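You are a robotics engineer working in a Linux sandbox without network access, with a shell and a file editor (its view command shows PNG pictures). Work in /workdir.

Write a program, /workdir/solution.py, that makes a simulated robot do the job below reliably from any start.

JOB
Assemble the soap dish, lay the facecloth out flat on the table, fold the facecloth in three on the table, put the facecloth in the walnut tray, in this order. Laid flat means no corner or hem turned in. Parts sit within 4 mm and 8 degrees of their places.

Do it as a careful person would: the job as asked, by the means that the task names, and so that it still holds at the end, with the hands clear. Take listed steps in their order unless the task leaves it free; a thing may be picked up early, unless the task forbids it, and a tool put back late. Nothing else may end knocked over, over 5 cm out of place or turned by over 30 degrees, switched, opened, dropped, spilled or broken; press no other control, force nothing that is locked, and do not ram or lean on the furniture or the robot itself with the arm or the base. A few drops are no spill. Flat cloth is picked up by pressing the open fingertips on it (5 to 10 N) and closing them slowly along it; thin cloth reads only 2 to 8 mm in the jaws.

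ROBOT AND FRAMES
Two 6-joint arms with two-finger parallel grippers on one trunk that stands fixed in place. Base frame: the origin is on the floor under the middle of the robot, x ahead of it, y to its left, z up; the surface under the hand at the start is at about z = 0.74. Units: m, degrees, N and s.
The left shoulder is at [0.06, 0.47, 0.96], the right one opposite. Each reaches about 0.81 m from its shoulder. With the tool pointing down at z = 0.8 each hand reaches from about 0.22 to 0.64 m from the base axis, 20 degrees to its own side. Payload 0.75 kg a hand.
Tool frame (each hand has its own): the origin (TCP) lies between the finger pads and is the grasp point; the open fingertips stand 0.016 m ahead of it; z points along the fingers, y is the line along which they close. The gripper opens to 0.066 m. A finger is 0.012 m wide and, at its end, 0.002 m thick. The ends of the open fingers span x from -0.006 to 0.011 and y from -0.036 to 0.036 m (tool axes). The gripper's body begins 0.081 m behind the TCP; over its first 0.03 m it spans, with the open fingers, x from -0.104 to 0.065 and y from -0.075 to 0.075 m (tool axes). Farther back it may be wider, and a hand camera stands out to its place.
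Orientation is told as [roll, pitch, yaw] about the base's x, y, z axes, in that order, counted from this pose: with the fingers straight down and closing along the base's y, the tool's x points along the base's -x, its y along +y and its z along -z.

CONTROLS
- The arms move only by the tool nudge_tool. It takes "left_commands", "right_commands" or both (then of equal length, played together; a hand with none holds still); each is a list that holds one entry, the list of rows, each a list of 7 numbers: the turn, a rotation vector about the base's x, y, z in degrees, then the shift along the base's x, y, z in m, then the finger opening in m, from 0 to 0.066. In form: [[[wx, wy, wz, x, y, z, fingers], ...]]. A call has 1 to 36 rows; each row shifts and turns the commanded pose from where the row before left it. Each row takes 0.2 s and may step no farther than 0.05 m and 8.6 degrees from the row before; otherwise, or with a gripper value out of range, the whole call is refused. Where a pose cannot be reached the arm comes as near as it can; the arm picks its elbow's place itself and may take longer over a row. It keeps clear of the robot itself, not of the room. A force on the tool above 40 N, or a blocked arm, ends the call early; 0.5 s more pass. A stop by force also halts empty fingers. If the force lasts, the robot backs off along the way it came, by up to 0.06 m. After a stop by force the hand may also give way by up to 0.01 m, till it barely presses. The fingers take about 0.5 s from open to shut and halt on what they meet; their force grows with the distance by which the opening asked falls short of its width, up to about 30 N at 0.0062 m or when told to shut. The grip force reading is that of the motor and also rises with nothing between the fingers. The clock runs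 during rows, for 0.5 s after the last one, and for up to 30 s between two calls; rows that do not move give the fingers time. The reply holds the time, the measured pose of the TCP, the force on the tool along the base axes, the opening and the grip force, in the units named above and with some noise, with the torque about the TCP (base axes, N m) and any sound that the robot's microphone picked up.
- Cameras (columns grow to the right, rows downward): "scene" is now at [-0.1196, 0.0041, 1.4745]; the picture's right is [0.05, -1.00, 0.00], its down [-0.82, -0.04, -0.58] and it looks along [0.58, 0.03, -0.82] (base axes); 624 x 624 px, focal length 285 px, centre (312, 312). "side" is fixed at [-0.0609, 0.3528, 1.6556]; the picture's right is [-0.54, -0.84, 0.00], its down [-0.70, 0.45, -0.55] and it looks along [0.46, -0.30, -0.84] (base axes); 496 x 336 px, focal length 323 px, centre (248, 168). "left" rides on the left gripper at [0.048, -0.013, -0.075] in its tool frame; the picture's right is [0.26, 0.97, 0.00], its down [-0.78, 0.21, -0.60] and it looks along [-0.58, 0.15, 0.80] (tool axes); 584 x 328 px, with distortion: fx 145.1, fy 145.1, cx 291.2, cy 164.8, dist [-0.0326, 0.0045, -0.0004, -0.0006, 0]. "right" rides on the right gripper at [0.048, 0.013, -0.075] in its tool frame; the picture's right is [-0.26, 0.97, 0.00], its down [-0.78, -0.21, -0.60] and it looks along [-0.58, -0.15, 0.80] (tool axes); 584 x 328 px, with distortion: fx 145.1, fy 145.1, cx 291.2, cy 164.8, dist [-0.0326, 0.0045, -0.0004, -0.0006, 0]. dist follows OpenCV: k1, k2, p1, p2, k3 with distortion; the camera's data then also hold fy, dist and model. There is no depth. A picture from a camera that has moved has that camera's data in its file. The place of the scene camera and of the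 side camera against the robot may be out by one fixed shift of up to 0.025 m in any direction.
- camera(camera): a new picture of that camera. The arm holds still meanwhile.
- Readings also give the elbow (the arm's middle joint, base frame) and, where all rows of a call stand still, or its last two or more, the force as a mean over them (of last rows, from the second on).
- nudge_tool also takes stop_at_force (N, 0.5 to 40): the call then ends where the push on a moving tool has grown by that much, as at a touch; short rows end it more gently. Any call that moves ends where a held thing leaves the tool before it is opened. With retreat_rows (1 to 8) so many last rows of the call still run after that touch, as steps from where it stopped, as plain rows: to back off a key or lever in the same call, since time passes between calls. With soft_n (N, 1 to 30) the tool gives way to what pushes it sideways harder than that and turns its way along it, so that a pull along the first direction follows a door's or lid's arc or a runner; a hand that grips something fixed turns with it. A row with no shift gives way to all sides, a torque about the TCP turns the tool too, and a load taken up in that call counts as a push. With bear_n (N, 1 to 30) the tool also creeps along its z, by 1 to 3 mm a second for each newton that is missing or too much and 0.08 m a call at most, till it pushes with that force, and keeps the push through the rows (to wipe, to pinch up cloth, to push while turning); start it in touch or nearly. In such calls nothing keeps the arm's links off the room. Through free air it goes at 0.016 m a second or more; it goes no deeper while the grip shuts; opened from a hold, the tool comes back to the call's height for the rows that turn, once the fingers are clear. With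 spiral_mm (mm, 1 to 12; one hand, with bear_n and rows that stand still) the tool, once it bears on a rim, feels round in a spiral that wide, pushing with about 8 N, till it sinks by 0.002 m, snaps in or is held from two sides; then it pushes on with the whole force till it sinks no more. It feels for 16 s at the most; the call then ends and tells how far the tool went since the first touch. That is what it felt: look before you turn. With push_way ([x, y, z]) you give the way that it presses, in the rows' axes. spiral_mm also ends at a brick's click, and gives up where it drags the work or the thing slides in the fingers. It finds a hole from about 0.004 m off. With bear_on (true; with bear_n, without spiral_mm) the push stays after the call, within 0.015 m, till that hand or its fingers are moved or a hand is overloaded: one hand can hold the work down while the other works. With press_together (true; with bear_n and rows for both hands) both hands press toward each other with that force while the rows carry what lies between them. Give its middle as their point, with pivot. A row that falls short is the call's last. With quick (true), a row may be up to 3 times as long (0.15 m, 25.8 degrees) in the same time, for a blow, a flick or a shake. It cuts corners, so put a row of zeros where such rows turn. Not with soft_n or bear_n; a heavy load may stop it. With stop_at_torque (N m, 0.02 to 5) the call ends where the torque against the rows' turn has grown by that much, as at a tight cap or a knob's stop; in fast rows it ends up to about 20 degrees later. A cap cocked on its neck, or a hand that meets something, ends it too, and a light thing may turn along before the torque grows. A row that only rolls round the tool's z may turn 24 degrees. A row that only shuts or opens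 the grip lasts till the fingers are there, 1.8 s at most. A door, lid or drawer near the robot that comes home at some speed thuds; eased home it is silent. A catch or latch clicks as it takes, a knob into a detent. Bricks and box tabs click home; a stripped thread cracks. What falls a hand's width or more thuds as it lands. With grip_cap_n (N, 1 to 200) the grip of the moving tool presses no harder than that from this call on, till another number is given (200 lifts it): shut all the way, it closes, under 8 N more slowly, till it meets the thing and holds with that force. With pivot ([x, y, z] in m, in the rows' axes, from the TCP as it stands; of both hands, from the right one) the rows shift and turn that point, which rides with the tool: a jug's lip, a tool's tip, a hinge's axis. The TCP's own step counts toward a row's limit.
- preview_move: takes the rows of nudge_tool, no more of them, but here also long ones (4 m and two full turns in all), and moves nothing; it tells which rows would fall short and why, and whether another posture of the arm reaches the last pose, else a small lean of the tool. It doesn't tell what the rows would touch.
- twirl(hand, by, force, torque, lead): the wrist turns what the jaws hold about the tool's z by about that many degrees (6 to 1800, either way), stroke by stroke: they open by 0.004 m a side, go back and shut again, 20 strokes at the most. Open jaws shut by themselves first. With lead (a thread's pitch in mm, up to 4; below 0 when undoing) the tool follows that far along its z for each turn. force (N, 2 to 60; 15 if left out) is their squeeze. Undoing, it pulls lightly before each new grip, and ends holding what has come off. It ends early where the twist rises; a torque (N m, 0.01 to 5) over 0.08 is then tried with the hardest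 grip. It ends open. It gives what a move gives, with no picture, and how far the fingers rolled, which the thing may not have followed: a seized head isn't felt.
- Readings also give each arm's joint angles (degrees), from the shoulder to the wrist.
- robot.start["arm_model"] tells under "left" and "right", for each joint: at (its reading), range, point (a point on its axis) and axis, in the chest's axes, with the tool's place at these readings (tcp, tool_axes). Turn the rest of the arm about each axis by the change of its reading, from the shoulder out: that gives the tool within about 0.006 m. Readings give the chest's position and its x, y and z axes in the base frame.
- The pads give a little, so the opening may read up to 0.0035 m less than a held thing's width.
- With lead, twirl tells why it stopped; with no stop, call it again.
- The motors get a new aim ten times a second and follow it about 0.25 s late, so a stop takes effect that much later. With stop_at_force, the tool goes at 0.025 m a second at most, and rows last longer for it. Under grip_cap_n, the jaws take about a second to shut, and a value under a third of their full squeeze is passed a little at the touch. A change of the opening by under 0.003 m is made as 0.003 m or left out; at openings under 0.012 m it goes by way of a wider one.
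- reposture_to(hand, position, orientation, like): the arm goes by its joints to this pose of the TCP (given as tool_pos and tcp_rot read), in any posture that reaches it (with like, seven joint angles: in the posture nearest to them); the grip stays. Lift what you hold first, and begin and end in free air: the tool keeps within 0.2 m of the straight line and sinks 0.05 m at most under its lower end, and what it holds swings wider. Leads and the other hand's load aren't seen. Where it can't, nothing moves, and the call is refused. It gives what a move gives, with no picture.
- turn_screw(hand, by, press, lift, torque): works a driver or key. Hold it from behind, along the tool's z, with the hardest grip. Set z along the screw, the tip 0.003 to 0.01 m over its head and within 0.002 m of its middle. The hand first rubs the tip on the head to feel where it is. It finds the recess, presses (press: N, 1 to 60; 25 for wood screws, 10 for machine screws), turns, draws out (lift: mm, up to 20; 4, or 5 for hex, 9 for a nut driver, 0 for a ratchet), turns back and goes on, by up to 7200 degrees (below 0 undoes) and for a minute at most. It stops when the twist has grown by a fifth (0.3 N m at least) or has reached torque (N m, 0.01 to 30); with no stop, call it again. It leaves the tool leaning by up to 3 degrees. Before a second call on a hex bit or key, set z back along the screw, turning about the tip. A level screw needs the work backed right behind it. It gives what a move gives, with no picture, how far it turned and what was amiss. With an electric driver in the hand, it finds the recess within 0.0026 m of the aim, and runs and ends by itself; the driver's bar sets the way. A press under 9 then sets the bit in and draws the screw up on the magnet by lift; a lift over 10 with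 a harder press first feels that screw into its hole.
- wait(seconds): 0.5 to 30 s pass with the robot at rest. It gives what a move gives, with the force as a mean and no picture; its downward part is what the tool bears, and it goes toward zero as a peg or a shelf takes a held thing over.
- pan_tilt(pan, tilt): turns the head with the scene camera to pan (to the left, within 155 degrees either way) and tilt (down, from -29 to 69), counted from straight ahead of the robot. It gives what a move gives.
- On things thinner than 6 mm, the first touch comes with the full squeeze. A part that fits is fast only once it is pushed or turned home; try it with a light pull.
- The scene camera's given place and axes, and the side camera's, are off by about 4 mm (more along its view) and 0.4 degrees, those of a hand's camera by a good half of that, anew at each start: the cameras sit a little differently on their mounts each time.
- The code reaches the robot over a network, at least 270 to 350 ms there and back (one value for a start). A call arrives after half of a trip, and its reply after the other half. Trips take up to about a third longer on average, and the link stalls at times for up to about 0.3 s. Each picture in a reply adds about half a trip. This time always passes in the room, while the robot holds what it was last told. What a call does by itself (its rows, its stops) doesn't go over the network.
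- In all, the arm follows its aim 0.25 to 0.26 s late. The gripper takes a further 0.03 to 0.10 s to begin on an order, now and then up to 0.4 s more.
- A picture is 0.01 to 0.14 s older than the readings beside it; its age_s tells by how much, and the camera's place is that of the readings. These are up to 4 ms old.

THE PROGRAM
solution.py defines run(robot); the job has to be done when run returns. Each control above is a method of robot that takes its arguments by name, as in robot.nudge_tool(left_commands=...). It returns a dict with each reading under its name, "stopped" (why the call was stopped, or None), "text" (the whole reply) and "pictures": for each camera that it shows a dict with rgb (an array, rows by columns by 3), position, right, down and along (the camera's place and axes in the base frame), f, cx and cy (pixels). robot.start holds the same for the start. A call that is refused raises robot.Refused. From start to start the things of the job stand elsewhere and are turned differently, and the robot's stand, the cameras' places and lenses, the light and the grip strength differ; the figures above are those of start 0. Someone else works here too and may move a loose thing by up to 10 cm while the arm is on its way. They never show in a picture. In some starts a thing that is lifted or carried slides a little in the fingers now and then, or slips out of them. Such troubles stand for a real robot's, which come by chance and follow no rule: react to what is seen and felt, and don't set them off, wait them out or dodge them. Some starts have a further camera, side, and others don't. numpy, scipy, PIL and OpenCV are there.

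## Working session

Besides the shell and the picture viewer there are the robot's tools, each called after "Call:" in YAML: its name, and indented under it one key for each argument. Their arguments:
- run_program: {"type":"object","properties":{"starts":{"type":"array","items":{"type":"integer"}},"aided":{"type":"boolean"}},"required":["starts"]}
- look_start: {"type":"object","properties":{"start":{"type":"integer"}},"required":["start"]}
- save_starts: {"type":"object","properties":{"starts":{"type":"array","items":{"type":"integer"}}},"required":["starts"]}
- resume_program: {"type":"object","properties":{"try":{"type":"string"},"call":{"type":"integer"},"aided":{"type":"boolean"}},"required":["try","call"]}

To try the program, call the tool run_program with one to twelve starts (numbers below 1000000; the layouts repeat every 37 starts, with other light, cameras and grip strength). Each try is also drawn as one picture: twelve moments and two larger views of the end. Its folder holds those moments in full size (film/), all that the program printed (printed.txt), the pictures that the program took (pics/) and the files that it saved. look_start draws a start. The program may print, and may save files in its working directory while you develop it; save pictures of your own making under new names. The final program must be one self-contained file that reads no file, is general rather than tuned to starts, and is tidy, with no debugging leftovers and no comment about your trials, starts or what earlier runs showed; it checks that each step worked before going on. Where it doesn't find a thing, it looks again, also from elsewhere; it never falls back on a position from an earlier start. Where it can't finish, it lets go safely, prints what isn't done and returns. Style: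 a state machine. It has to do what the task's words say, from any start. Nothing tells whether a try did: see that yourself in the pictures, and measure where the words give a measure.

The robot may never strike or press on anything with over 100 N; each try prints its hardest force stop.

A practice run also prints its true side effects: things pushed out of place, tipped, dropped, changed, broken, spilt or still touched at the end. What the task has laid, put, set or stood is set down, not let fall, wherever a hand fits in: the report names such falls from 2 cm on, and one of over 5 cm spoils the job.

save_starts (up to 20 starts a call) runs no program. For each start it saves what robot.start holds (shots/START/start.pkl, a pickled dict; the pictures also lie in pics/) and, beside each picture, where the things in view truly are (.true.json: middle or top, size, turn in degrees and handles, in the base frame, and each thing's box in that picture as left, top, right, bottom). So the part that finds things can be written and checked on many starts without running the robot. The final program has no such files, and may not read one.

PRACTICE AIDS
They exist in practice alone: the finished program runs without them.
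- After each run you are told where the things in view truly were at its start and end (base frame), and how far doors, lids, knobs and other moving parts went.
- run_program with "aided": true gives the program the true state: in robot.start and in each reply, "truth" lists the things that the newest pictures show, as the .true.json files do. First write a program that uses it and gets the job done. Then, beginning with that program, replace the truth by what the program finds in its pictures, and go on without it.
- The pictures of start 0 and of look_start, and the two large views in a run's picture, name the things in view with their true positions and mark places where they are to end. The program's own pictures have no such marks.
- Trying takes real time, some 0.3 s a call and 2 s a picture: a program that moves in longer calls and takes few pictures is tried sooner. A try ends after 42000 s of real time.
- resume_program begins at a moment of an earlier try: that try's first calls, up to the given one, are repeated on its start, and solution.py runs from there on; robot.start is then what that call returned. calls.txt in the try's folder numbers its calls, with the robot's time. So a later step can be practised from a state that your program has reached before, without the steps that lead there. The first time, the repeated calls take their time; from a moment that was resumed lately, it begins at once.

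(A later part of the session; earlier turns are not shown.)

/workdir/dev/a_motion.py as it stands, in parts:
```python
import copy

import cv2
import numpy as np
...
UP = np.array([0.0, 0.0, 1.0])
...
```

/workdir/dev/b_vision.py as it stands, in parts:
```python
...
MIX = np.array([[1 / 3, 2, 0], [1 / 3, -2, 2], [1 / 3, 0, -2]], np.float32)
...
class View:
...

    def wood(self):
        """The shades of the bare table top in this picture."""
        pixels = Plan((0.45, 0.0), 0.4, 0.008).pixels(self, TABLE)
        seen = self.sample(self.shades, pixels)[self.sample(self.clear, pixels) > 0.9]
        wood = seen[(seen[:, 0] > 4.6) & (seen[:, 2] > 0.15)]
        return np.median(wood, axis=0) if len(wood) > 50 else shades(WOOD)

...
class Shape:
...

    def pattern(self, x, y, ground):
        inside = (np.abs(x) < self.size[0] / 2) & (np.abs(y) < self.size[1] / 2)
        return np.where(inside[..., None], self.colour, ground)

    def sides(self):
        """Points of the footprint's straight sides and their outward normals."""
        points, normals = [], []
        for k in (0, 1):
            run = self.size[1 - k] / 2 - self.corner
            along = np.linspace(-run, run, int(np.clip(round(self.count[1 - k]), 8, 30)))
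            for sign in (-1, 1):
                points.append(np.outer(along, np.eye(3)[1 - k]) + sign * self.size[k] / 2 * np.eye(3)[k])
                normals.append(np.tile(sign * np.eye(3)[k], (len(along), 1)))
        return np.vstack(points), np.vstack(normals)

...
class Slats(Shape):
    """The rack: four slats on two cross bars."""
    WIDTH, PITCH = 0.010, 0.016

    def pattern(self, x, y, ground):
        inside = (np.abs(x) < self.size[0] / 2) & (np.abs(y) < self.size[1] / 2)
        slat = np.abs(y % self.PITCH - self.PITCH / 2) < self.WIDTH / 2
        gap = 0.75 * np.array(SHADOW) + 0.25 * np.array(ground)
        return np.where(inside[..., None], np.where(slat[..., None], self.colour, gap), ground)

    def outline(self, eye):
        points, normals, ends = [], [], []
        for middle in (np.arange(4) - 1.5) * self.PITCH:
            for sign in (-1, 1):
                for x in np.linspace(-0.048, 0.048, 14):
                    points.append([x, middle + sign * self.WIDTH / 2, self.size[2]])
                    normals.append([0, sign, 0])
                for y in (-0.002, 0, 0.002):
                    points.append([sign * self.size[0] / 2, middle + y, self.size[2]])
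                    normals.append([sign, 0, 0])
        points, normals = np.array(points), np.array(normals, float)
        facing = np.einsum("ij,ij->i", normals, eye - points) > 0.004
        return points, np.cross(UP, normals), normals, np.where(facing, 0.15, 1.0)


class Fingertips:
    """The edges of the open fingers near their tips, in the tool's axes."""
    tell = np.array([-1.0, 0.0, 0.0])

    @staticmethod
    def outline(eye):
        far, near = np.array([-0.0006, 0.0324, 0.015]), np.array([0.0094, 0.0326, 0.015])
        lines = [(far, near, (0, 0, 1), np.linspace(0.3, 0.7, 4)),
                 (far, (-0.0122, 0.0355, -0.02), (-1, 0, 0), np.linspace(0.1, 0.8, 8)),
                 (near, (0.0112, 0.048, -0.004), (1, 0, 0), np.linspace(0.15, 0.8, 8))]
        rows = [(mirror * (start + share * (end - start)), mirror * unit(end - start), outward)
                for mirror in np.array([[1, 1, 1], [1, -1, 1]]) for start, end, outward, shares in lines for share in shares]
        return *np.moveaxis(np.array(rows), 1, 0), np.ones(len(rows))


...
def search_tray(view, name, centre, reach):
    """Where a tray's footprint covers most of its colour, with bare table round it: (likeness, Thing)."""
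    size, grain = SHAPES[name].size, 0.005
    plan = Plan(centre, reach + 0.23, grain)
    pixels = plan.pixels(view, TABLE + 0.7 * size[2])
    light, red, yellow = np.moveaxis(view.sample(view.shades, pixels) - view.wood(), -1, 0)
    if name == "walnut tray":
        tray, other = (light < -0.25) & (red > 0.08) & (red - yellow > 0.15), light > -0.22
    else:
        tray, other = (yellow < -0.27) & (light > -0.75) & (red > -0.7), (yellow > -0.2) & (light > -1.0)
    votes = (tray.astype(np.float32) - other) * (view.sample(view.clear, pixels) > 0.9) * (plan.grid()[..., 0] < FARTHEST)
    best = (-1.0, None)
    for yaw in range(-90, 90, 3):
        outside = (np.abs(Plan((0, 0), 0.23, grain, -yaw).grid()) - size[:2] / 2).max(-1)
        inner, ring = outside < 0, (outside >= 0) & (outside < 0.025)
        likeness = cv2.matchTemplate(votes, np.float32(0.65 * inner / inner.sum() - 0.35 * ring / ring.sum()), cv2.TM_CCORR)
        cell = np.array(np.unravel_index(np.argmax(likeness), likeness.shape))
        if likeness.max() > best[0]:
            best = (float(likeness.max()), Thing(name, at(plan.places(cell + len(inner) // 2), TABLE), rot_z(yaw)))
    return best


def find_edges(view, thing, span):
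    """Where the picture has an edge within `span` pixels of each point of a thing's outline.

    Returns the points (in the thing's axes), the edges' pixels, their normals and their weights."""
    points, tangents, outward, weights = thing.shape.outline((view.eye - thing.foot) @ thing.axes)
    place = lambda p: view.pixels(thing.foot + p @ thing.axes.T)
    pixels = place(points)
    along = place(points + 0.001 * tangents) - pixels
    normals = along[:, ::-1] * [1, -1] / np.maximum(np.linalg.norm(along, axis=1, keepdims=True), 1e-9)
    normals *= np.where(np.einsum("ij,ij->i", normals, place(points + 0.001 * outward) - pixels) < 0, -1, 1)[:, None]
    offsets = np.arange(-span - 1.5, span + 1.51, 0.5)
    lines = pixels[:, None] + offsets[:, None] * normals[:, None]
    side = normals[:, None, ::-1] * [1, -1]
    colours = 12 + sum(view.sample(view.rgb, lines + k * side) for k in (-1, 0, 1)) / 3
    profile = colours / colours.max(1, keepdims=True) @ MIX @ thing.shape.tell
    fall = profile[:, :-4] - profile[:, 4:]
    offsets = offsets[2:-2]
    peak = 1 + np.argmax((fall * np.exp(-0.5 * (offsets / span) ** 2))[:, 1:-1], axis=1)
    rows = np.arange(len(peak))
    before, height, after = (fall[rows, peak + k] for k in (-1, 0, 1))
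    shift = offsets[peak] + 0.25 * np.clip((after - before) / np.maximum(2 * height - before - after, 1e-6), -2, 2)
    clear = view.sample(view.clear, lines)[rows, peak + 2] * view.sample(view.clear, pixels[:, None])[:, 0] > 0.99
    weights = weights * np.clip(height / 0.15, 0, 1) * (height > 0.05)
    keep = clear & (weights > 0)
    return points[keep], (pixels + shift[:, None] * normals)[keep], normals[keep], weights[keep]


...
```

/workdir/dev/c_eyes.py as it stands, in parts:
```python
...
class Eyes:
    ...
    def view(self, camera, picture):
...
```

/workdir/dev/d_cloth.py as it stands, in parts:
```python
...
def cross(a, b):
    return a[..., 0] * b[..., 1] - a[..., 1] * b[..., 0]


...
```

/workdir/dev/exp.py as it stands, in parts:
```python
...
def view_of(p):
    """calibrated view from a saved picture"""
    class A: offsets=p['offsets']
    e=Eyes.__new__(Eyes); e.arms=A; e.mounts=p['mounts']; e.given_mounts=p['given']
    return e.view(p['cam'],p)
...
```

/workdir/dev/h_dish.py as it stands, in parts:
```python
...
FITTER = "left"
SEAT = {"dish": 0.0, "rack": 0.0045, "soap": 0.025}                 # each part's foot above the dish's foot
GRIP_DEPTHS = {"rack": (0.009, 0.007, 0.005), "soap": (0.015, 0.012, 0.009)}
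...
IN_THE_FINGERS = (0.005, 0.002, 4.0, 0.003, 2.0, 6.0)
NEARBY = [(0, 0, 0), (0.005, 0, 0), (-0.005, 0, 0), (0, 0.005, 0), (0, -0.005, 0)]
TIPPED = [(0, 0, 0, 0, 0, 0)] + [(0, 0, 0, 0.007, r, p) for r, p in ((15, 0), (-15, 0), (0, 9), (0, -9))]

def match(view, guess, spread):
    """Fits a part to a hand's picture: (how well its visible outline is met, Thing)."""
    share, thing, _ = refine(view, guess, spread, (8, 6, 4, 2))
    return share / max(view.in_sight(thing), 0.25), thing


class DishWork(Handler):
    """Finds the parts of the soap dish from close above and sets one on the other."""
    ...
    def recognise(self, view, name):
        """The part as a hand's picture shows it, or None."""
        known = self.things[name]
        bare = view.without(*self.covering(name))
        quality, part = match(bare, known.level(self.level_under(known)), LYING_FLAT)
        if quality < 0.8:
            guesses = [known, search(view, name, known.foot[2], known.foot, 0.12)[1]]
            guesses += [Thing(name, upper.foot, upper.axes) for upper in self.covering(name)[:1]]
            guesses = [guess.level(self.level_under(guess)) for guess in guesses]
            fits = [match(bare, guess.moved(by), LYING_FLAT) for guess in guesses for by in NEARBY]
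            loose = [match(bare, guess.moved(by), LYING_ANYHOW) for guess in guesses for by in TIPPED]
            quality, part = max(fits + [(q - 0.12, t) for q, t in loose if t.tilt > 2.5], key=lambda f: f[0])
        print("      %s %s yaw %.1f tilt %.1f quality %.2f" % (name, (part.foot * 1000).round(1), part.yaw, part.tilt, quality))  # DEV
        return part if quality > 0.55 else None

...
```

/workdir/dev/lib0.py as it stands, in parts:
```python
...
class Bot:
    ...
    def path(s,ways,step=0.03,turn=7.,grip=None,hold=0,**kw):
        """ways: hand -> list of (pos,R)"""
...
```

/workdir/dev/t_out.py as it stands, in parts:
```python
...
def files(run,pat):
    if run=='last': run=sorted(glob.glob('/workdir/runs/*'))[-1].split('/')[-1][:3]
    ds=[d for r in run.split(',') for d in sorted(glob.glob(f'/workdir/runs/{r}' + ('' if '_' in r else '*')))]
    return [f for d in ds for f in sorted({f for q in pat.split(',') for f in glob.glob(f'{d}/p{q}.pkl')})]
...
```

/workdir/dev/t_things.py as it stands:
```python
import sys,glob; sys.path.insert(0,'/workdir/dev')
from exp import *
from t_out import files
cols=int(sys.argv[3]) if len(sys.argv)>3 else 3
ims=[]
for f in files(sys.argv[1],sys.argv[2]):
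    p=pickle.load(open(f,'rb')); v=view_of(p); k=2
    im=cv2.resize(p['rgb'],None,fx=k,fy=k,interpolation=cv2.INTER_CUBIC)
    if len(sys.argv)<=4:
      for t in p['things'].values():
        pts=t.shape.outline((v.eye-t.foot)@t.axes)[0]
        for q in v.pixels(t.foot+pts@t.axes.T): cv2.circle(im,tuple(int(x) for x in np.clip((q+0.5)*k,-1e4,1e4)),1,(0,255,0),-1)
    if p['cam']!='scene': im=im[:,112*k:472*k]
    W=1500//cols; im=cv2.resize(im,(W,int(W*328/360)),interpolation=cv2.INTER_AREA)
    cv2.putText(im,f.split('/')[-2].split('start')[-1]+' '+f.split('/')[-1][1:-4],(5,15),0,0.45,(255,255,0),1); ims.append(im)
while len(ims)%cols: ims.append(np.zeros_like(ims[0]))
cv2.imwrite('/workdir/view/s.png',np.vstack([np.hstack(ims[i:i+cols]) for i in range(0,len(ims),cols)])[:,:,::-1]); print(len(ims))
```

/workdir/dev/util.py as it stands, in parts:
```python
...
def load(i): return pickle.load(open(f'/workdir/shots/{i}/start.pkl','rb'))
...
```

Call:
run_program:
  starts: [0,11]
  aided: true

```text
start 0: the program ran to its end; ended at 175 s after 146 calls; force stops 0; side effects: none; picture: runs/025_start0/film.png
truly, at the start (base frame, m): china soap dish middle [0.283, 0.198, 0.755], turned -1.0 degrees; bamboo soap rack middle [0.284, 0.298, 0.756], turned -1.0 degrees; pink rose soap middle [0.285, 0.386, 0.758], turned -1.0 degrees; facecloth middle [0.536, 0.316, 0.757], its own corners [[0.64, 0.279, 0.753], [0.553, 0.354, 0.742], [0.555, 0.388, 0.756], [0.485, 0.198, 0.743]], 35% lying open; table top [0.588, -0.128, 0.74], turned 90.0 degrees; walnut tray top [0.416, -0.32, 0.746], turned 74.0 degrees; grey soap tray middle [0.284, 0.286, 0.746], turned -91.0 degrees; walnut tray middle [0.416, -0.32, 0.753], turned -106.0 degrees
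truly, at the end (base frame, m): china soap dish middle [0.283, 0.197, 0.755], turned -1.0 degrees; bamboo soap rack middle [0.282, 0.198, 0.762], turned -1.0 degrees; pink rose soap middle [0.285, 0.385, 0.758], turned -1.0 degrees; facecloth middle [0.536, 0.316, 0.757], its own corners [[0.64, 0.279, 0.753], [0.553, 0.354, 0.742], [0.555, 0.388, 0.756], [0.485, 0.198, 0.743]], 35% lying open; table top [0.588, -0.128, 0.74], turned 90.0 degrees; walnut tray top [0.416, -0.32, 0.746], turned 74.0 degrees; grey soap tray middle [0.284, 0.285, 0.746], turned -91.0 degrees

      off [-0.5 -0.  -0.6] held [ 6.7  0.5 29.5] tilt 1.3 q 0.58
      off [ 1.2 -0.7  3.2] held [ 7.1 -0.  29.1] tilt 1.7 q 0.63
      rack [287.5 194.3 758.6] yaw -0.7 tilt 13.7 quality 0.83
      dish [286.9 199.4 746. ] yaw -0.3 tilt 0.0 quality 1.00
    rack true [ 0. -2. 14.] 0.0 13 seen [ 0.6 -5.1 12.6] -0.4
    soap true [  2. 189.   3.] 0.0 0 seen [  0.8 188.6   0. ] 0.0
True ['rack', 'soap'] 77.8
      rack [287.5 199.8 751. ] yaw -1.1 tilt 0.0 quality 0.79
      rack [287.2 200.6 751.3] yaw -0.8 tilt 0.0 quality 0.63
      off [ 0.5 -0.1  0.2]
      off [ 3.6 -4.2  4.2] held [ 3.9  0.1 27.5] tilt 1.2 q 0.50
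      off [-2.   0.9 -1.9] held [ 5.2  0.7 27.7] tilt 1.1 q 0.41
      dish again [0. 0. 0.] 0.0
      off [ 0.5 -1.1  1.4] held [ 4.1  0.2 27.5] tilt 1.5 q 0.54
      off [ 1.2 -1.2  0.5] held [ 4.5  0.2 27.4] tilt 2.1 q 0.55
      off [ 0.5 -1.4  1.9] held [ 4.4 -0.  27.1] tilt 1.6 q 0.64
      rack [287.6 194.1 758.5] yaw -1.3 tilt 13.6 quality 0.85
      dish [287.1 199.6 746. ] yaw -0.4 tilt 0.0 quality 1.00
    rack true [ 0. -2. 14.] -1.0 13 seen [ 0.5 -5.5 12.5] -0.9
    soap true [  2. 189.   3.] 0.0 0 seen [  0.6 188.4  -0. ] 0.1
True ['rack', 'soap'] 111.5
      rack [287.6 194.  758.5] yaw -1.3 tilt 13.7 quality 0.86
      rack [287.8 194.6 757.4] yaw -1.4 tilt 11.0 quality 0.81
      off [ 3.4 -2.   2.2]
      off [-1.4  0.9 -0.5] held [ 8.6  0.8 32.4] tilt 9.8 q 0.59
      off [ 0.5  0.2 -0.4] held [10.2  0.7 33.1] tilt 0.5 q 0.69
      dish again [0. 0. 0.] 0.0
      off [-1.1 -0.  -0.6] held [10.6  0.5 32.9] tilt 0.7 q 0.73
      off [1.6 0.1 0.6] held [ 8.  -0.4 32.1] tilt 1.0 q 0.68
      off [ 2.3 -1.8  7.1] held [ 6.1  0.4 31.5] tilt 5.7 q 0.65
      rack [291.7 198.4 757.3] yaw -1.2 tilt 7.8 quality 0.81
      dish [287.4 199.1 746. ] yaw -0.1 tilt 0.0 quality 1.00
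    rack true [ 4.  0. 13.] -1.0 12 seen [ 4.3 -0.6 11.3] -1.1
    soap true [  2. 188.   3.] 0.0 0 seen [  0.3 189.   -0. ] -0.2
True ['rack', 'soap'] 144.4
      rack [291.7 197.8 758. ] yaw -1.2 tilt 9.1 quality 0.84
      rack [291.5 197.  760.2] yaw -1.6 tilt 12.4 quality 0.65
      off [ 1.3 -0.2  1.3]
      off [-1.2  0.9 -0.9] held [ 5.4  0.4 33.1] tilt 11.7 q 0.70
      off [ 0.7  1.5 -1.7] held [ 6.9  0.2 32.1] tilt 0.7 q 0.69
      dish again [0. 0. 0.] 0.0
      off [-1.2 -1.2 -0.4] held [ 6.7  0.3 32.4] tilt 0.7 q 0.76
      off [ 0.5 -1.5  0.5] held [ 5.2  0.6 33.5] tilt 0.4 q 0.80
      off [-1.1  1.   0.8] held [ 5.1  0.7 33.2] tilt 1.0 q 0.94

start 11: the program ran to its end; ended at 75 s after 51 calls; force stops 0; side effects: none; picture: runs/025_start11/film.png
truly, at the start (base frame, m): china soap dish middle [0.293, 0.243, 0.755], turned 2.0 degrees; bamboo soap rack middle [0.333, 0.325, 0.754], turned -2.0 degrees; pink rose soap middle [0.285, 0.431, 0.758], turned 2.0 degrees; facecloth middle [0.588, 0.295, 0.757], its own corners [[0.707, 0.278, 0.743], [0.597, 0.341, 0.743], [0.595, 0.371, 0.762], [0.503, 0.163, 0.743]], 36% lying open; table top [0.588, -0.128, 0.74], turned 90.0 degrees; walnut tray top [0.435, -0.373, 0.746], turned 83.0 degrees; grey soap tray middle [0.289, 0.331, 0.746], turned -88.0 degrees; walnut tray middle [0.435, -0.373, 0.753], turned -97.0 degrees
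truly, at the end (base frame, m): china soap dish middle [0.293, 0.243, 0.755], turned 2.0 degrees; bamboo soap rack middle [0.333, 0.325, 0.754], turned -2.0 degrees; pink rose soap middle [0.285, 0.431, 0.758], turned 2.0 degrees; facecloth middle [0.588, 0.295, 0.757], its own corners [[0.707, 0.278, 0.743], [0.597, 0.341, 0.743], [0.595, 0.371, 0.762], [0.503, 0.163, 0.743]], 36% lying open; table top [0.588, -0.128, 0.74], turned 90.0 degrees; walnut tray top [0.435, -0.373, 0.746], turned 83.0 degrees; grey soap tray middle [0.289, 0.331, 0.746], turned -88.0 degrees
      dish [295.3 243.2 746. ] yaw 2.4 tilt 0.1 quality 1.00
    rack true [40. 82. -1.] -4.0 4 seen [-170.1  367.1    0. ] -44.4
    soap true [ -8. 188.   3.] 0.0 0 seen [ -7. 188.   0.] 0.2
True ['rack', 'soap'] 10.7
      rack [228.6 585.3 740. ] yaw 89.7 tilt 0.0 quality 0.01
      dish [295.4 243.4 745.9] yaw 2.5 tilt 0.1 quality 1.00
    rack true [40. 82. -1.] -4.0 4 seen [-170.3  367.     0.1] -44.5
    soap true [ -8. 188.   3.] 0.0 0 seen [ -7.1 187.9   0.1] 0.2
True ['rack', 'soap'] 24.5
      rack [229.1 589.1 740. ] yaw 89.8 tilt 0.0 quality 0.00
      dish [295.3 243.4 746. ] yaw 2.5 tilt 0.0 quality 1.00
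    rack true [40. 82. -1.] -4.0 4 seen [-170.2  366.9   -0. ] -44.5
    soap true [ -8. 188.   3.] 0.0 0 seen [ -7.  187.8  -0. ] 0.1
True ['rack', 'soap'] 37.9
      rack [228.8 588.4 740. ] yaw 89.5 tilt 0.0 quality 0.01
      dish [295.4 243.4 746. ] yaw 2.4 tilt 0.0 quality 1.00
    rack true [40. 82. -1.] -4.0 4 seen [-170.3  367.     0. ] -44.4
    soap true [ -8. 188.   3.] 0.0 0 seen [ -7.1 187.9   0. ] 0.2
True ['rack', 'soap'] 51.6
      rack [167.2 571.1 740.1] yaw -89.9 tilt 0.0 quality 0.28
      dish [295.3 243.3 746.1] yaw 2.5 tilt 0.1 quality 1.00
    rack true [40. 82. -1.] -4.0 4 seen [-170.2  367.    -0.1] -44.5
    soap true [ -8. 188.   3.] 0.0 0 seen [ -7.  187.9  -0.1] 0.1
True ['rack', 'soap'] 65.4
      rack [165.6 569.9 739.9] yaw -89.9 tilt 0.0 quality 0.35
```

```bash
cd /workdir; head -32 runs/025_start0/printed.txt; python3 dev/t_things.py 025_start0 '00[1-9]*,01[0-2]*' 4 raw
```

```text
      dish [287.2 199.9 745.9] yaw -0.1 tilt 0.0 quality 1.00
    rack true [  1. 100.   1.] 0.0 0 seen [ 0.  99.5  0.1] -0.1
    soap true [  2. 188.   3.] 0.0 0 seen [  0.5 188.1   0.1] -0.2
True ['rack', 'soap'] 11.5
      rack [287.8 299.8 745.9] yaw -0.2 tilt 0.0 quality 1.00
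      rack [287.8 299.8 745.7] yaw -0.2 tilt 0.1 quality 1.00
      off [-0.7  1.1  0. ]
      off [ 1.4 -1.3  0.9] held [ 3.7  0.7 27.4] tilt 0.4 q 0.79
      off [-2.4  2.  -3.9] held [ 4.  -0.2 26.3] tilt 1.9 q 0.69
      dish again [0. 0. 0.] 0.0
      off [-0.9  0.8 -1.3] held [ 6.2 -0.7 25.1] tilt 0.8 q 0.65
      off [ 2.  -3.1  2.8] held [ 3.9  0.3 27. ] tilt 1.4 q 0.69
      off [ 3.6 -1.5  5.7] held [ 4.3 -0.1 25.8] tilt 1.7 q 0.77
      rack [289.5 196.6 758.2] yaw 0.6 tilt 12.5 quality 0.83
      dish [287.1 199.7 746.1] yaw -0.1 tilt 0.0 quality 1.00
    rack true [ 2.  0. 14.] 1.0 12 seen [ 2.3 -3.1 12.1] 0.7
    soap true [  2. 189.   3.] 0.0 0 seen [  0.6 188.3  -0.1] -0.2
True ['rack', 'soap'] 44.8
      rack [288.5 199.6 757.3] yaw 0.4 tilt 4.3 quality 0.77
      rack [289.3 200.  757.4] yaw 0.2 tilt 3.1 quality 0.68
      off [ 1.9 -1.6  1.6]
      off [-0.8 -0.8 -0.5] held [ 9.3  0.9 30.8] tilt 3.4 q 0.50
      off [2.3 1.3 0.3] held [ 6.6  0.7 30.1] tilt 0.9 q 0.61
      dish again [ 0.2 -0.  -0. ] 0.65
      off [-0.2  0.4 -2. ] held [ 8.2  0.7 29.8] tilt 0.4 q 0.60
      off [-0.5 -0.  -0.6] held [ 6.7  0.5 29.5] tilt 1.3 q 0.58
      off [ 1.2 -0.7  3.2] held [ 7.1 -0.  29.1] tilt 1.7 q 0.63
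      rack [287.5 194.3 758.6] yaw -0.7 tilt 13.7 quality 0.83
      dish [286.9 199.4 746. ] yaw -0.3 tilt 0.0 quality 1.00
    rack true [ 0. -2. 14.] 0.0 13 seen [ 0.6 -5.1 12.6] -0.4
    soap true [  2. 189.   3.] 0.0 0 seen [  0.8 188.6   0. ] 0.0
True ['rack', 'soap'] 77.8
12
```

View /workdir/view/s.png

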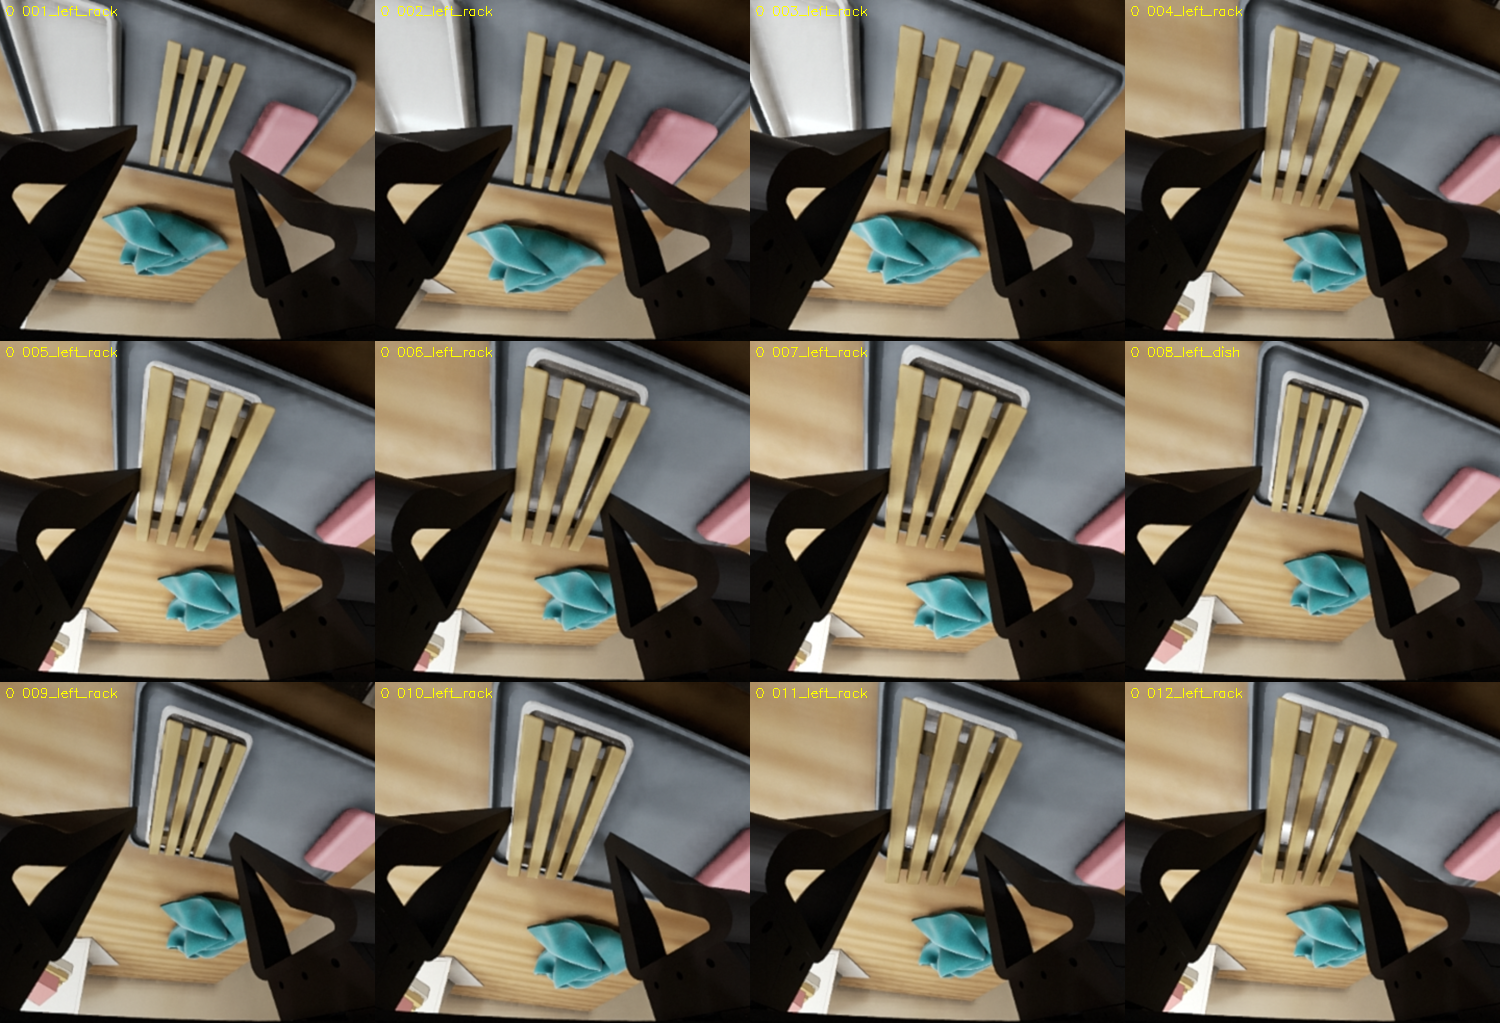

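```bash
cd /workdir; python3 - <<'E'
import pickle,glob,cv2,numpy as np
fs=sorted(glob.glob('runs/025_start0/p*.pkl')); print(len(fs))
ims=[]
for k in (0,2,6,8,len(fs)-1,16):
    p=pickle.load(open(fs[k],'rb')); im=p['rgb'][10:210,210:410]
    ims.append(cv2.resize(im,(500,500),interpolation=cv2.INTER_CUBIC))
cv2.imwrite('view/a.png',np.vstack([np.hstack(ims[:3]),np.hstack(ims[3:])])[:,:,::-1])
E
```

```text
40Traceback (most recent call last):
  File "<stdin>", line 5, in <module>
ModuleNotFoundError: No module named 'b_vision'
```

View /workdir/view/a.png

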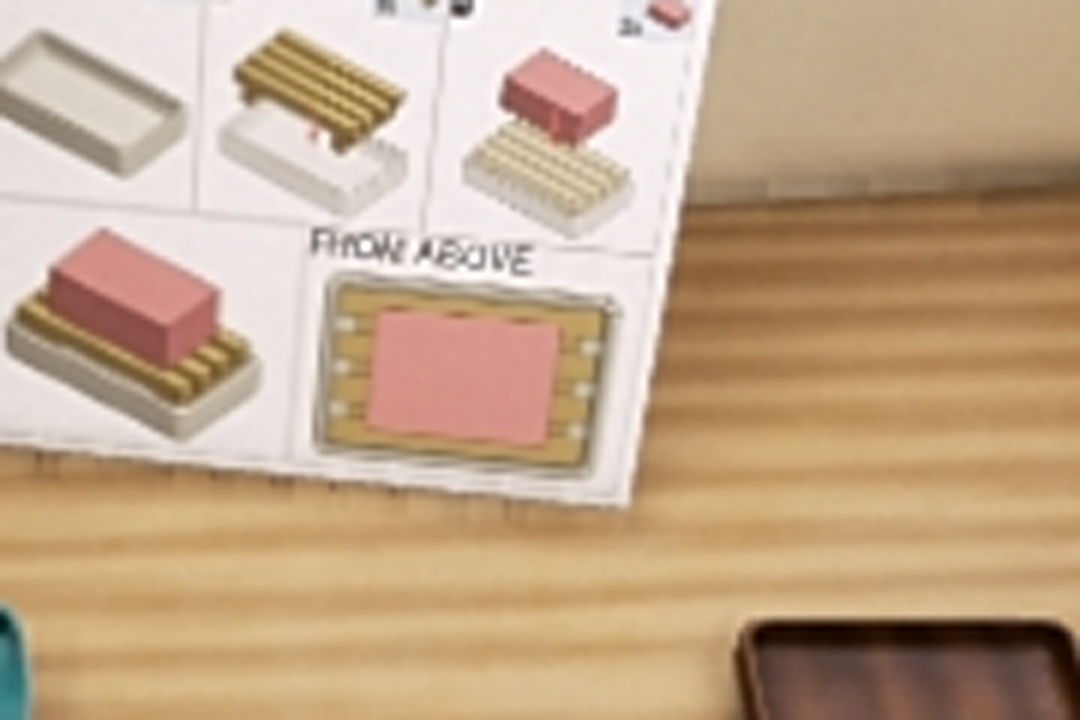

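```bash
cd /workdir; PYTHONPATH=dev python3 - <<'E'
import pickle,glob,cv2,numpy as np
fs=sorted(glob.glob('runs/025_start0/p*.pkl')); print(len(fs))
ims=[]
for k in (0,2,6,8,len(fs)-1,16):
    p=pickle.load(open(fs[k],'rb')); im=p['rgb'][10:210,210:410]
    ims.append(cv2.resize(im,(500,500),interpolation=cv2.INTER_CUBIC))
cv2.imwrite('view/a.png',np.vstack([np.hstack(ims[:3]),np.hstack(ims[3:])])[:,:,::-1])
E
```

```text
Traceback (most recent call last):
  File "<stdin>", line 1, in <module>
ModuleNotFoundError: No module named 'cv2'
```

View /workdir/view/a.png

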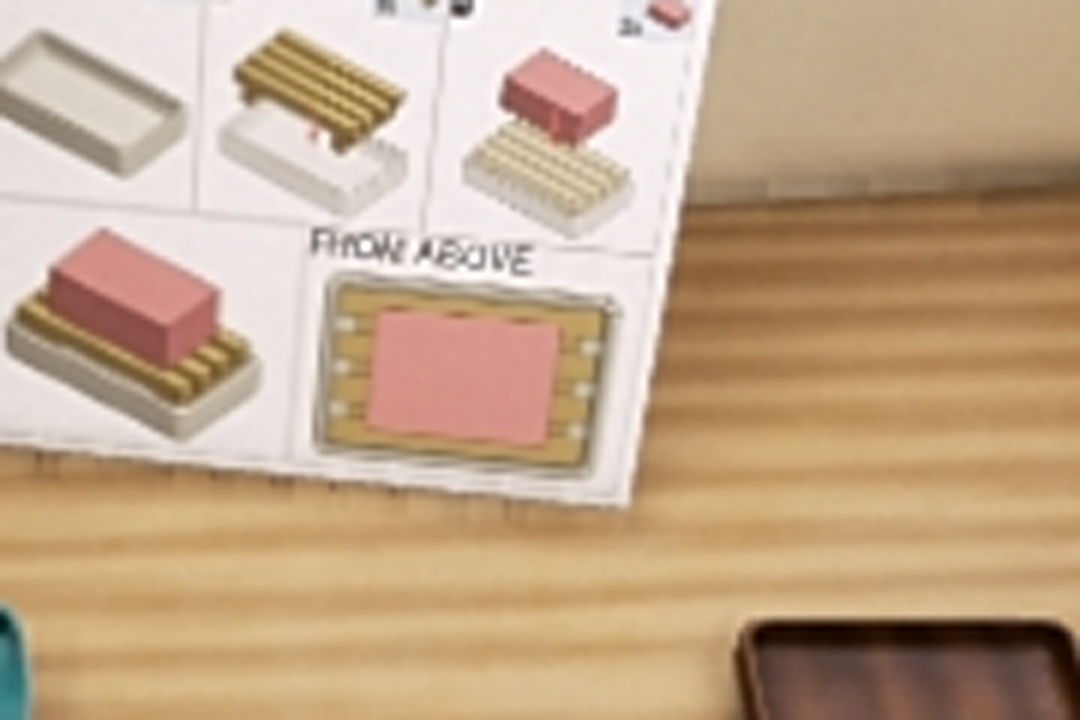

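```bash
cd /workdir; python3 - <<'E'
import sys; sys.path.insert(0,'dev')
import pickle,glob,cv2,numpy as np
fs=sorted(glob.glob('runs/025_start0/p*.pkl')); print(len(fs))
ims=[]
for k in (0,2,6,8,len(fs)-1,16):
    p=pickle.load(open(fs[k],'rb')); im=p['rgb'][10:210,210:410]
    ims.append(cv2.resize(im,(500,500),interpolation=cv2.INTER_CUBIC))
cv2.imwrite('view/a.png',np.vstack([np.hstack(ims[:3]),np.hstack(ims[3:])])[:,:,::-1]); print('ok')
E
```

```text
40
ok
```

View /workdir/view/a.png

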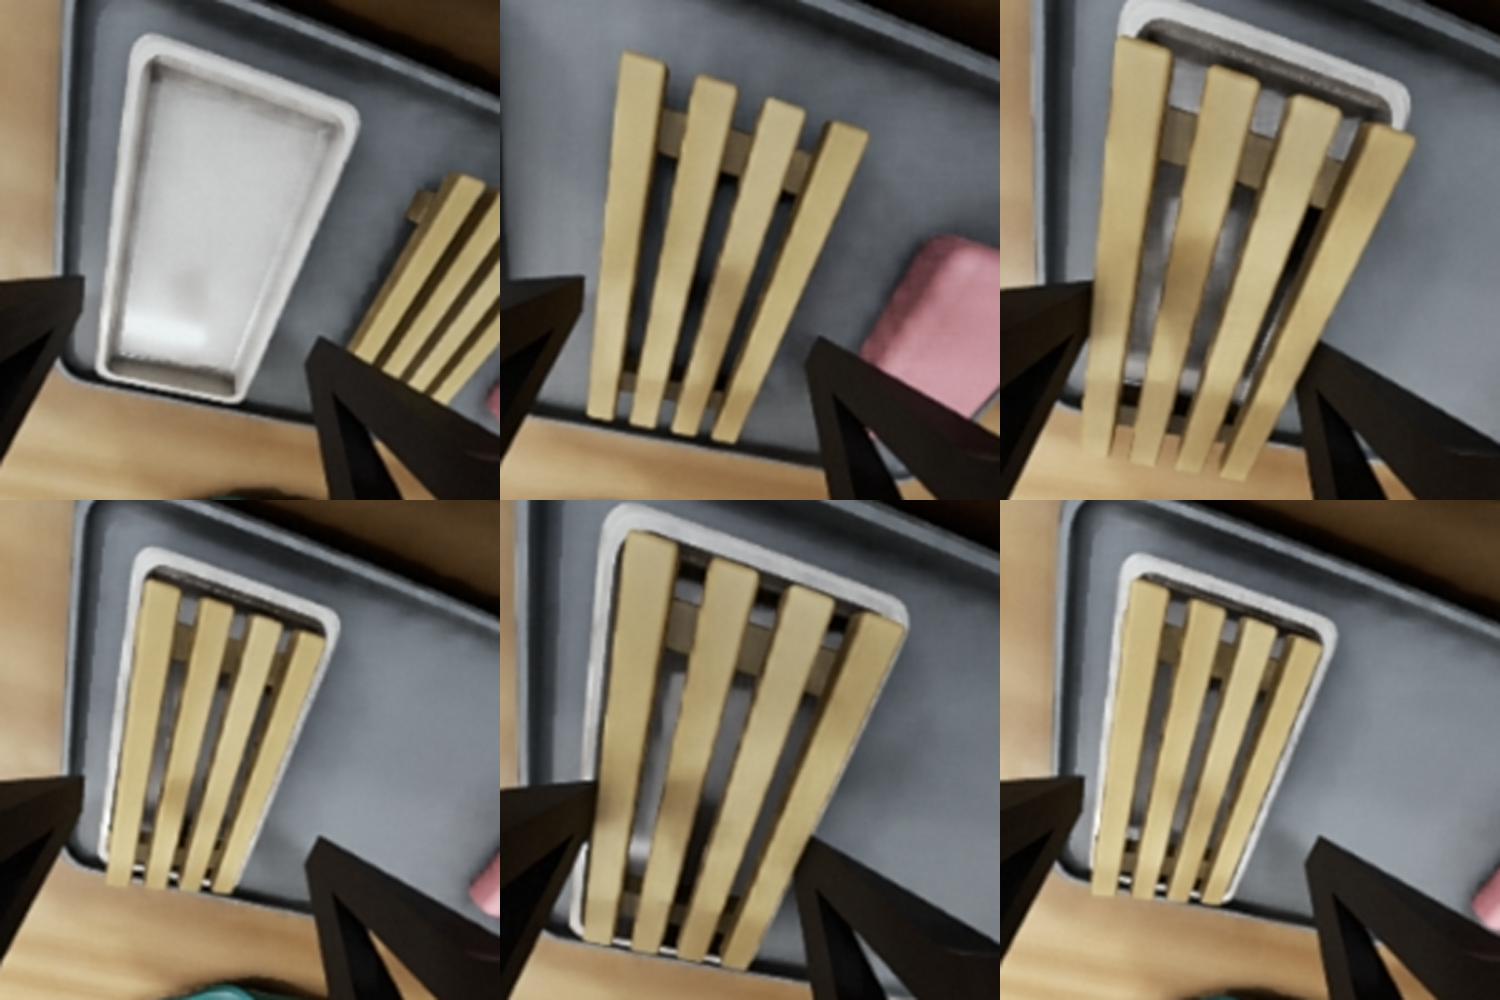

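```bash
cd /workdir; python3 - <<'E'
s=open('dev/b_vision.py').read()
s=s.replace('''    profile = colours / colours.max(1, keepdims=True) @ MIX @ thing.shape.tell
''','''    profile = thing.shape.profile(colours, view.wood)
''')
s=s.replace('''    def pattern(self, x, y, ground):
        inside = (np.abs(x) < self.size[0] / 2) & (np.abs(y) < self.size[1] / 2)
        return np.where(inside[..., None], self.colour, ground)
''','''    def profile(self, colours, wood):
        """From the colours along lines across its outline, a value that falls where they leave it."""
        return colours / colours.max(1, keepdims=True) @ MIX @ self.tell

    def pattern(self, x, y, ground):
        inside = (np.abs(x) < self.size[0] / 2) & (np.abs(y) < self.size[1] / 2)
        return np.where(inside[..., None], self.colour, ground)
''')
s=s.replace('''    WIDTH, PITCH = 0.010, 0.016
''','''    WIDTH, PITCH = 0.010, 0.016

    def profile(self, colours, wood):
        _, red, yellow = np.moveaxis(np.log(colours) @ MIX - wood, -1, 0)
        bamboo = colours.mean(-1) * np.clip((yellow + 0.55) / 0.45, 0, 1)
        return bamboo / np.maximum(bamboo.max(1, keepdims=True), 0.5 * np.exp(wood[0]))
''')
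s=s.replace('''        points, normals, ends = [], [], []
''','''        points, normals = [], []
''')
s=s.replace('''        return points, np.cross(UP, normals), normals, np.where(facing, 0.15, 1.0)''','''        return points, np.cross(UP, normals), normals, np.where(facing, 0.15, 1.0) * (1 + 2 * np.abs(normals[:, 0]))''')
s=s.replace('''    tell = np.array([-1.0, 0.0, 0.0])
''','''
    @staticmethod
    def profile(colours, wood):
        return -(colours / colours.max(1, keepdims=True)).mean(-1)
''')
s=s.replace('''    def wood(self):
''','''    @functools.cached_property
    def wood(self):
''')
s=s.replace('view.wood()','view.wood')
open('dev/b_vision.py','w').write(s)
s=open('dev/d_cloth.py').read().replace('view.wood()','view.wood'); open('dev/d_cloth.py','w').write(s)
s=open('dev/a_motion.py').read().replace('import copy\n','import copy\nimport functools\n'); open('dev/a_motion.py','w').write(s)
s=open('dev/h_dish.py').read()
s=s.replace('"rack": 0.0045, "soap": 0.025}','"rack": 0.0055, "soap": 0.026}')
s=s.replace('''TIPPED = [(0, 0, 0, 0, 0, 0)] + [(0, 0, 0, 0.007, r, p) for r, p in ((15, 0), (-15, 0), (0, 9), (0, -9))]''','''TIPPED = [(0, 0, 0), (0, 0.003, 0, 0.006, 13, 0), (0, -0.003, 0, 0.006, -13, 0), (0, 0, 0, 0.006, 0, 7), (0, 0, 0, 0.006, 0, -7)]''')
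s=s.replace("if quality < 0.8:","if quality < 0.9:")
open('dev/h_dish.py','w').write(s)
E
cat > dev/t_rack.py <<'E'
import sys,glob; sys.path.insert(0,'/workdir/dev')
from exp import *
from t_out import files
NAMES=dict(dish='china soap dish',rack='bamboo soap rack',soap='pink rose soap')
for f in files(sys.argv[1],sys.argv[2]):
    p=pickle.load(open(f,'rb')); v=view_of(p); n=sys.argv[3]
    s=DishWork.__new__(DishWork); s.things=p['things']; T=p['truth'][NAMES[n]]
    w=p['reading']['left_grip_width']
    off=s.things['dish'].foot+[0,0,.009]-p['truth'][NAMES['dish']]['centre']
    c=lambda t:((t.foot+t.top)/2-off-T['centre'])*1000
    if w<0.06:
        q,t=match(v,s.things[n],IN_THE_FINGERS)
        print(f[-20:],'held',c(t).round(1),'before',c(s.things[n]).round(1),'tilt %.1f/%d q %.2f'%(t.tilt,T['tilt'],q))
    else:
        t=s.recognise(v,n)
        if t: print(f[-20:],'free',c(t).round(1),'tilt %.1f/%d'%(t.tilt,T['tilt']))
E
python3 dev/t_rack.py 025_start0 '0[0-3]*' rack
```

```text
      rack [287.5 300.1 746.1] yaw -0.4 tilt 0.0 quality 1.00
0/p000_left_dish.pkl free [-0.4  0.7  0.3] tilt 0.0/0
      rack [287.7 299.9 746.3] yaw -0.1 tilt 0.0 quality 0.99
0/p001_left_rack.pkl free [-0.5 -0.   0.6] tilt 0.0/0
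      rack [287.6 299.9 746.2] yaw -0.1 tilt 0.0 quality 1.00
0/p002_left_rack.pkl free [-0.6  0.   0.4] tilt 0.0/0
0/p003_left_rack.pkl held [-1.1  0.6 -0.3] before [-1.9 -0.4 -0.7] tilt 0.4/0 q 0.79
0/p004_left_rack.pkl held [ 0.4  0.3 -0.6] before [ 0.5  0.3 -0.4] tilt 0.6/0 q 0.74
0/p005_left_rack.pkl held [0.4 0.4 0.4] before [ 1.  -0.1  1.2] tilt 1.3/1 q 0.80
0/p006_left_rack.pkl held [ 0.2 -0.1  0.7] before [-1.9 -1.1  2.2] tilt 1.2/2 q 0.76
0/p007_left_rack.pkl held [ 0.5 -0.  -0.4] before [ 0.8  0.2 -1.9] tilt 1.7/3 q 0.77
      rack [289.5 196.9 758.3] yaw 0.6 tilt 11.7 quality 0.83
0/p008_left_dish.pkl free [ 0.3 -0.9 -0.6] tilt 11.7/12
      rack [289.5 196.8 758.4] yaw 0.5 tilt 11.9 quality 0.83
0/p009_left_rack.pkl free [ 0.3 -0.8 -0.8] tilt 11.9/12
      rack [289.8 197.2 757.8] yaw 0.6 tilt 11.2 quality 0.77
0/p010_left_rack.pkl free [ 0.6 -0.5 -1.3] tilt 11.2/12
0/p011_left_rack.pkl held [-0.1  0.6 -4.1] before [-0.3  2.1 -2. ] tilt 5.2/12 q 0.60
0/p012_left_rack.pkl held [ 0.4  1.  -3.4] before [ 0.3  2.2 -1.3] tilt 5.5/10 q 0.55
0/p013_left_rack.pkl held [ 0.3  0.9 -4.7] before [ 0.7  0.6 -2.5] tilt 3.1/9 q 0.61
0/p014_left_rack.pkl held [-0.1  1.3 -4.4] before [-1.4  1.  -2.2] tilt 2.9/9 q 0.62
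0/p015_left_rack.pkl held [ 0.6  1.1 -3.9] before [ 1.2  1.1 -2.9] tilt 3.2/11 q 0.49
      rack [287.5 195.2 758.4] yaw -0.7 tilt 11.9 quality 0.86
0/p016_left_dish.pkl free [ 0.4 -0.4 -0.7] tilt 11.9/13
      rack [287.7 195.2 757.9] yaw -1.0 tilt 12.2 quality 0.84
0/p017_left_rack.pkl free [ 0.8 -0.1 -1.2] tilt 12.2/13
      rack [287.7 196.2 757.8] yaw -0.7 tilt 11.4 quality 0.82
0/p018_left_rack.pkl free [ 0.8 -0.2 -0.2] tilt 11.4/12
0/p019_left_rack.pkl held [ 0.9  1.6 -3.7] before [-0.   0.9 -7.3] tilt 7.7/13 q 0.60
0/p020_left_rack.pkl held [ 0.3  2.3 -6.9] before [ 0.1  0.9 -7.4] tilt 2.4/13 q 0.48
0/p021_left_rack.pkl held [ 0.   1.7 -6.3] before [-0.4  0.8 -7.2] tilt 2.5/13 q 0.52
0/p022_left_rack.pkl held [ 0.6  1.6 -6.8] before [ 0.3  0.7 -7.1] tilt 2.9/13 q 0.50
0/p023_left_rack.pkl held [ 0.4  2.  -5.5] before [ 0.4  1.8 -4.1] tilt 3.5/12 q 0.53
      rack [287.9 195.3 757.5] yaw -1.6 tilt 10.9 quality 0.83
0/p024_left_dish.pkl free [ 0.8 -0.2 -1.5] tilt 10.9/13
      rack [287.6 195.1 757.7] yaw -1.6 tilt 11.6 quality 0.83
0/p025_left_rack.pkl free [ 0.4 -0.5 -1.3] tilt 11.6/13
      rack [287.8 194.9 758. ] yaw -1.6 tilt 10.1 quality 0.82
0/p026_left_rack.pkl free [ 0.8 -0.9 -1. ] tilt 10.1/13
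0/p027_left_rack.pkl held [ 0.8 -0.1 -0.1] before [ 0.4  1.9 -1.2] tilt 11.7/13 q 0.69
0/p028_left_rack.pkl held [ 0.9  0.2 -0.9] before [ 0.5  0.3 -1. ] tilt 1.2/3 q 0.72
0/p029_left_rack.pkl held [ 0.8 -0.3 -1.2] before [-1.2 -0.1 -2.1] tilt 1.1/3 q 0.73
0/p030_left_rack.pkl held [ 0.2 -0.5 -0.3] before [-2.3  0.2 -1. ] tilt 1.1/2 q 0.74
0/p031_left_rack.pkl held [ 0.6 -0.5 -0.4] before [-0.4 -1.1 -1.3] tilt 7.4/8 q 0.68
      rack [291.5 197.4 758.1] yaw -1.3 tilt 11.6 quality 0.85
0/p032_left_dish.pkl free [ 0.4 -0.2  0.1] tilt 11.6/12
      rack [291.6 196.9 758.4] yaw -1.4 tilt 12.5 quality 0.82
0/p033_left_rack.pkl free [0.3 0.1 0.3] tilt 12.5/12
      rack [292.1 197.7 758. ] yaw -1.1 tilt 9.9 quality 0.83
0/p034_left_rack.pkl free [ 0.7  0.4 -0. ] tilt 9.9/12
0/p035_left_rack.pkl held [ 0.5 -0.4 -0.1] before [-0.6  1.   1.4] tilt 11.6/12 q 0.69
0/p036_left_rack.pkl held [-0.3 -0.1  0. ] before [-0.2 -0.5 -0.3] tilt 0.2/0 q 0.75
0/p037_left_rack.pkl held [ 0.3  0.2 -0.6] before [-1.3 -0.2  0.1] tilt 0.7/0 q 0.86
0/p038_left_rack.pkl held [ 0.1  0.7 -0.8] before [-1.2  0.4 -0.1] tilt 0.6/1 q 0.88
0/p039_left_rack.pkl held [-0.1 -0.1  0.2] before [-0.1  0.  -0.6] tilt 0.4/0 q 1.00
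```

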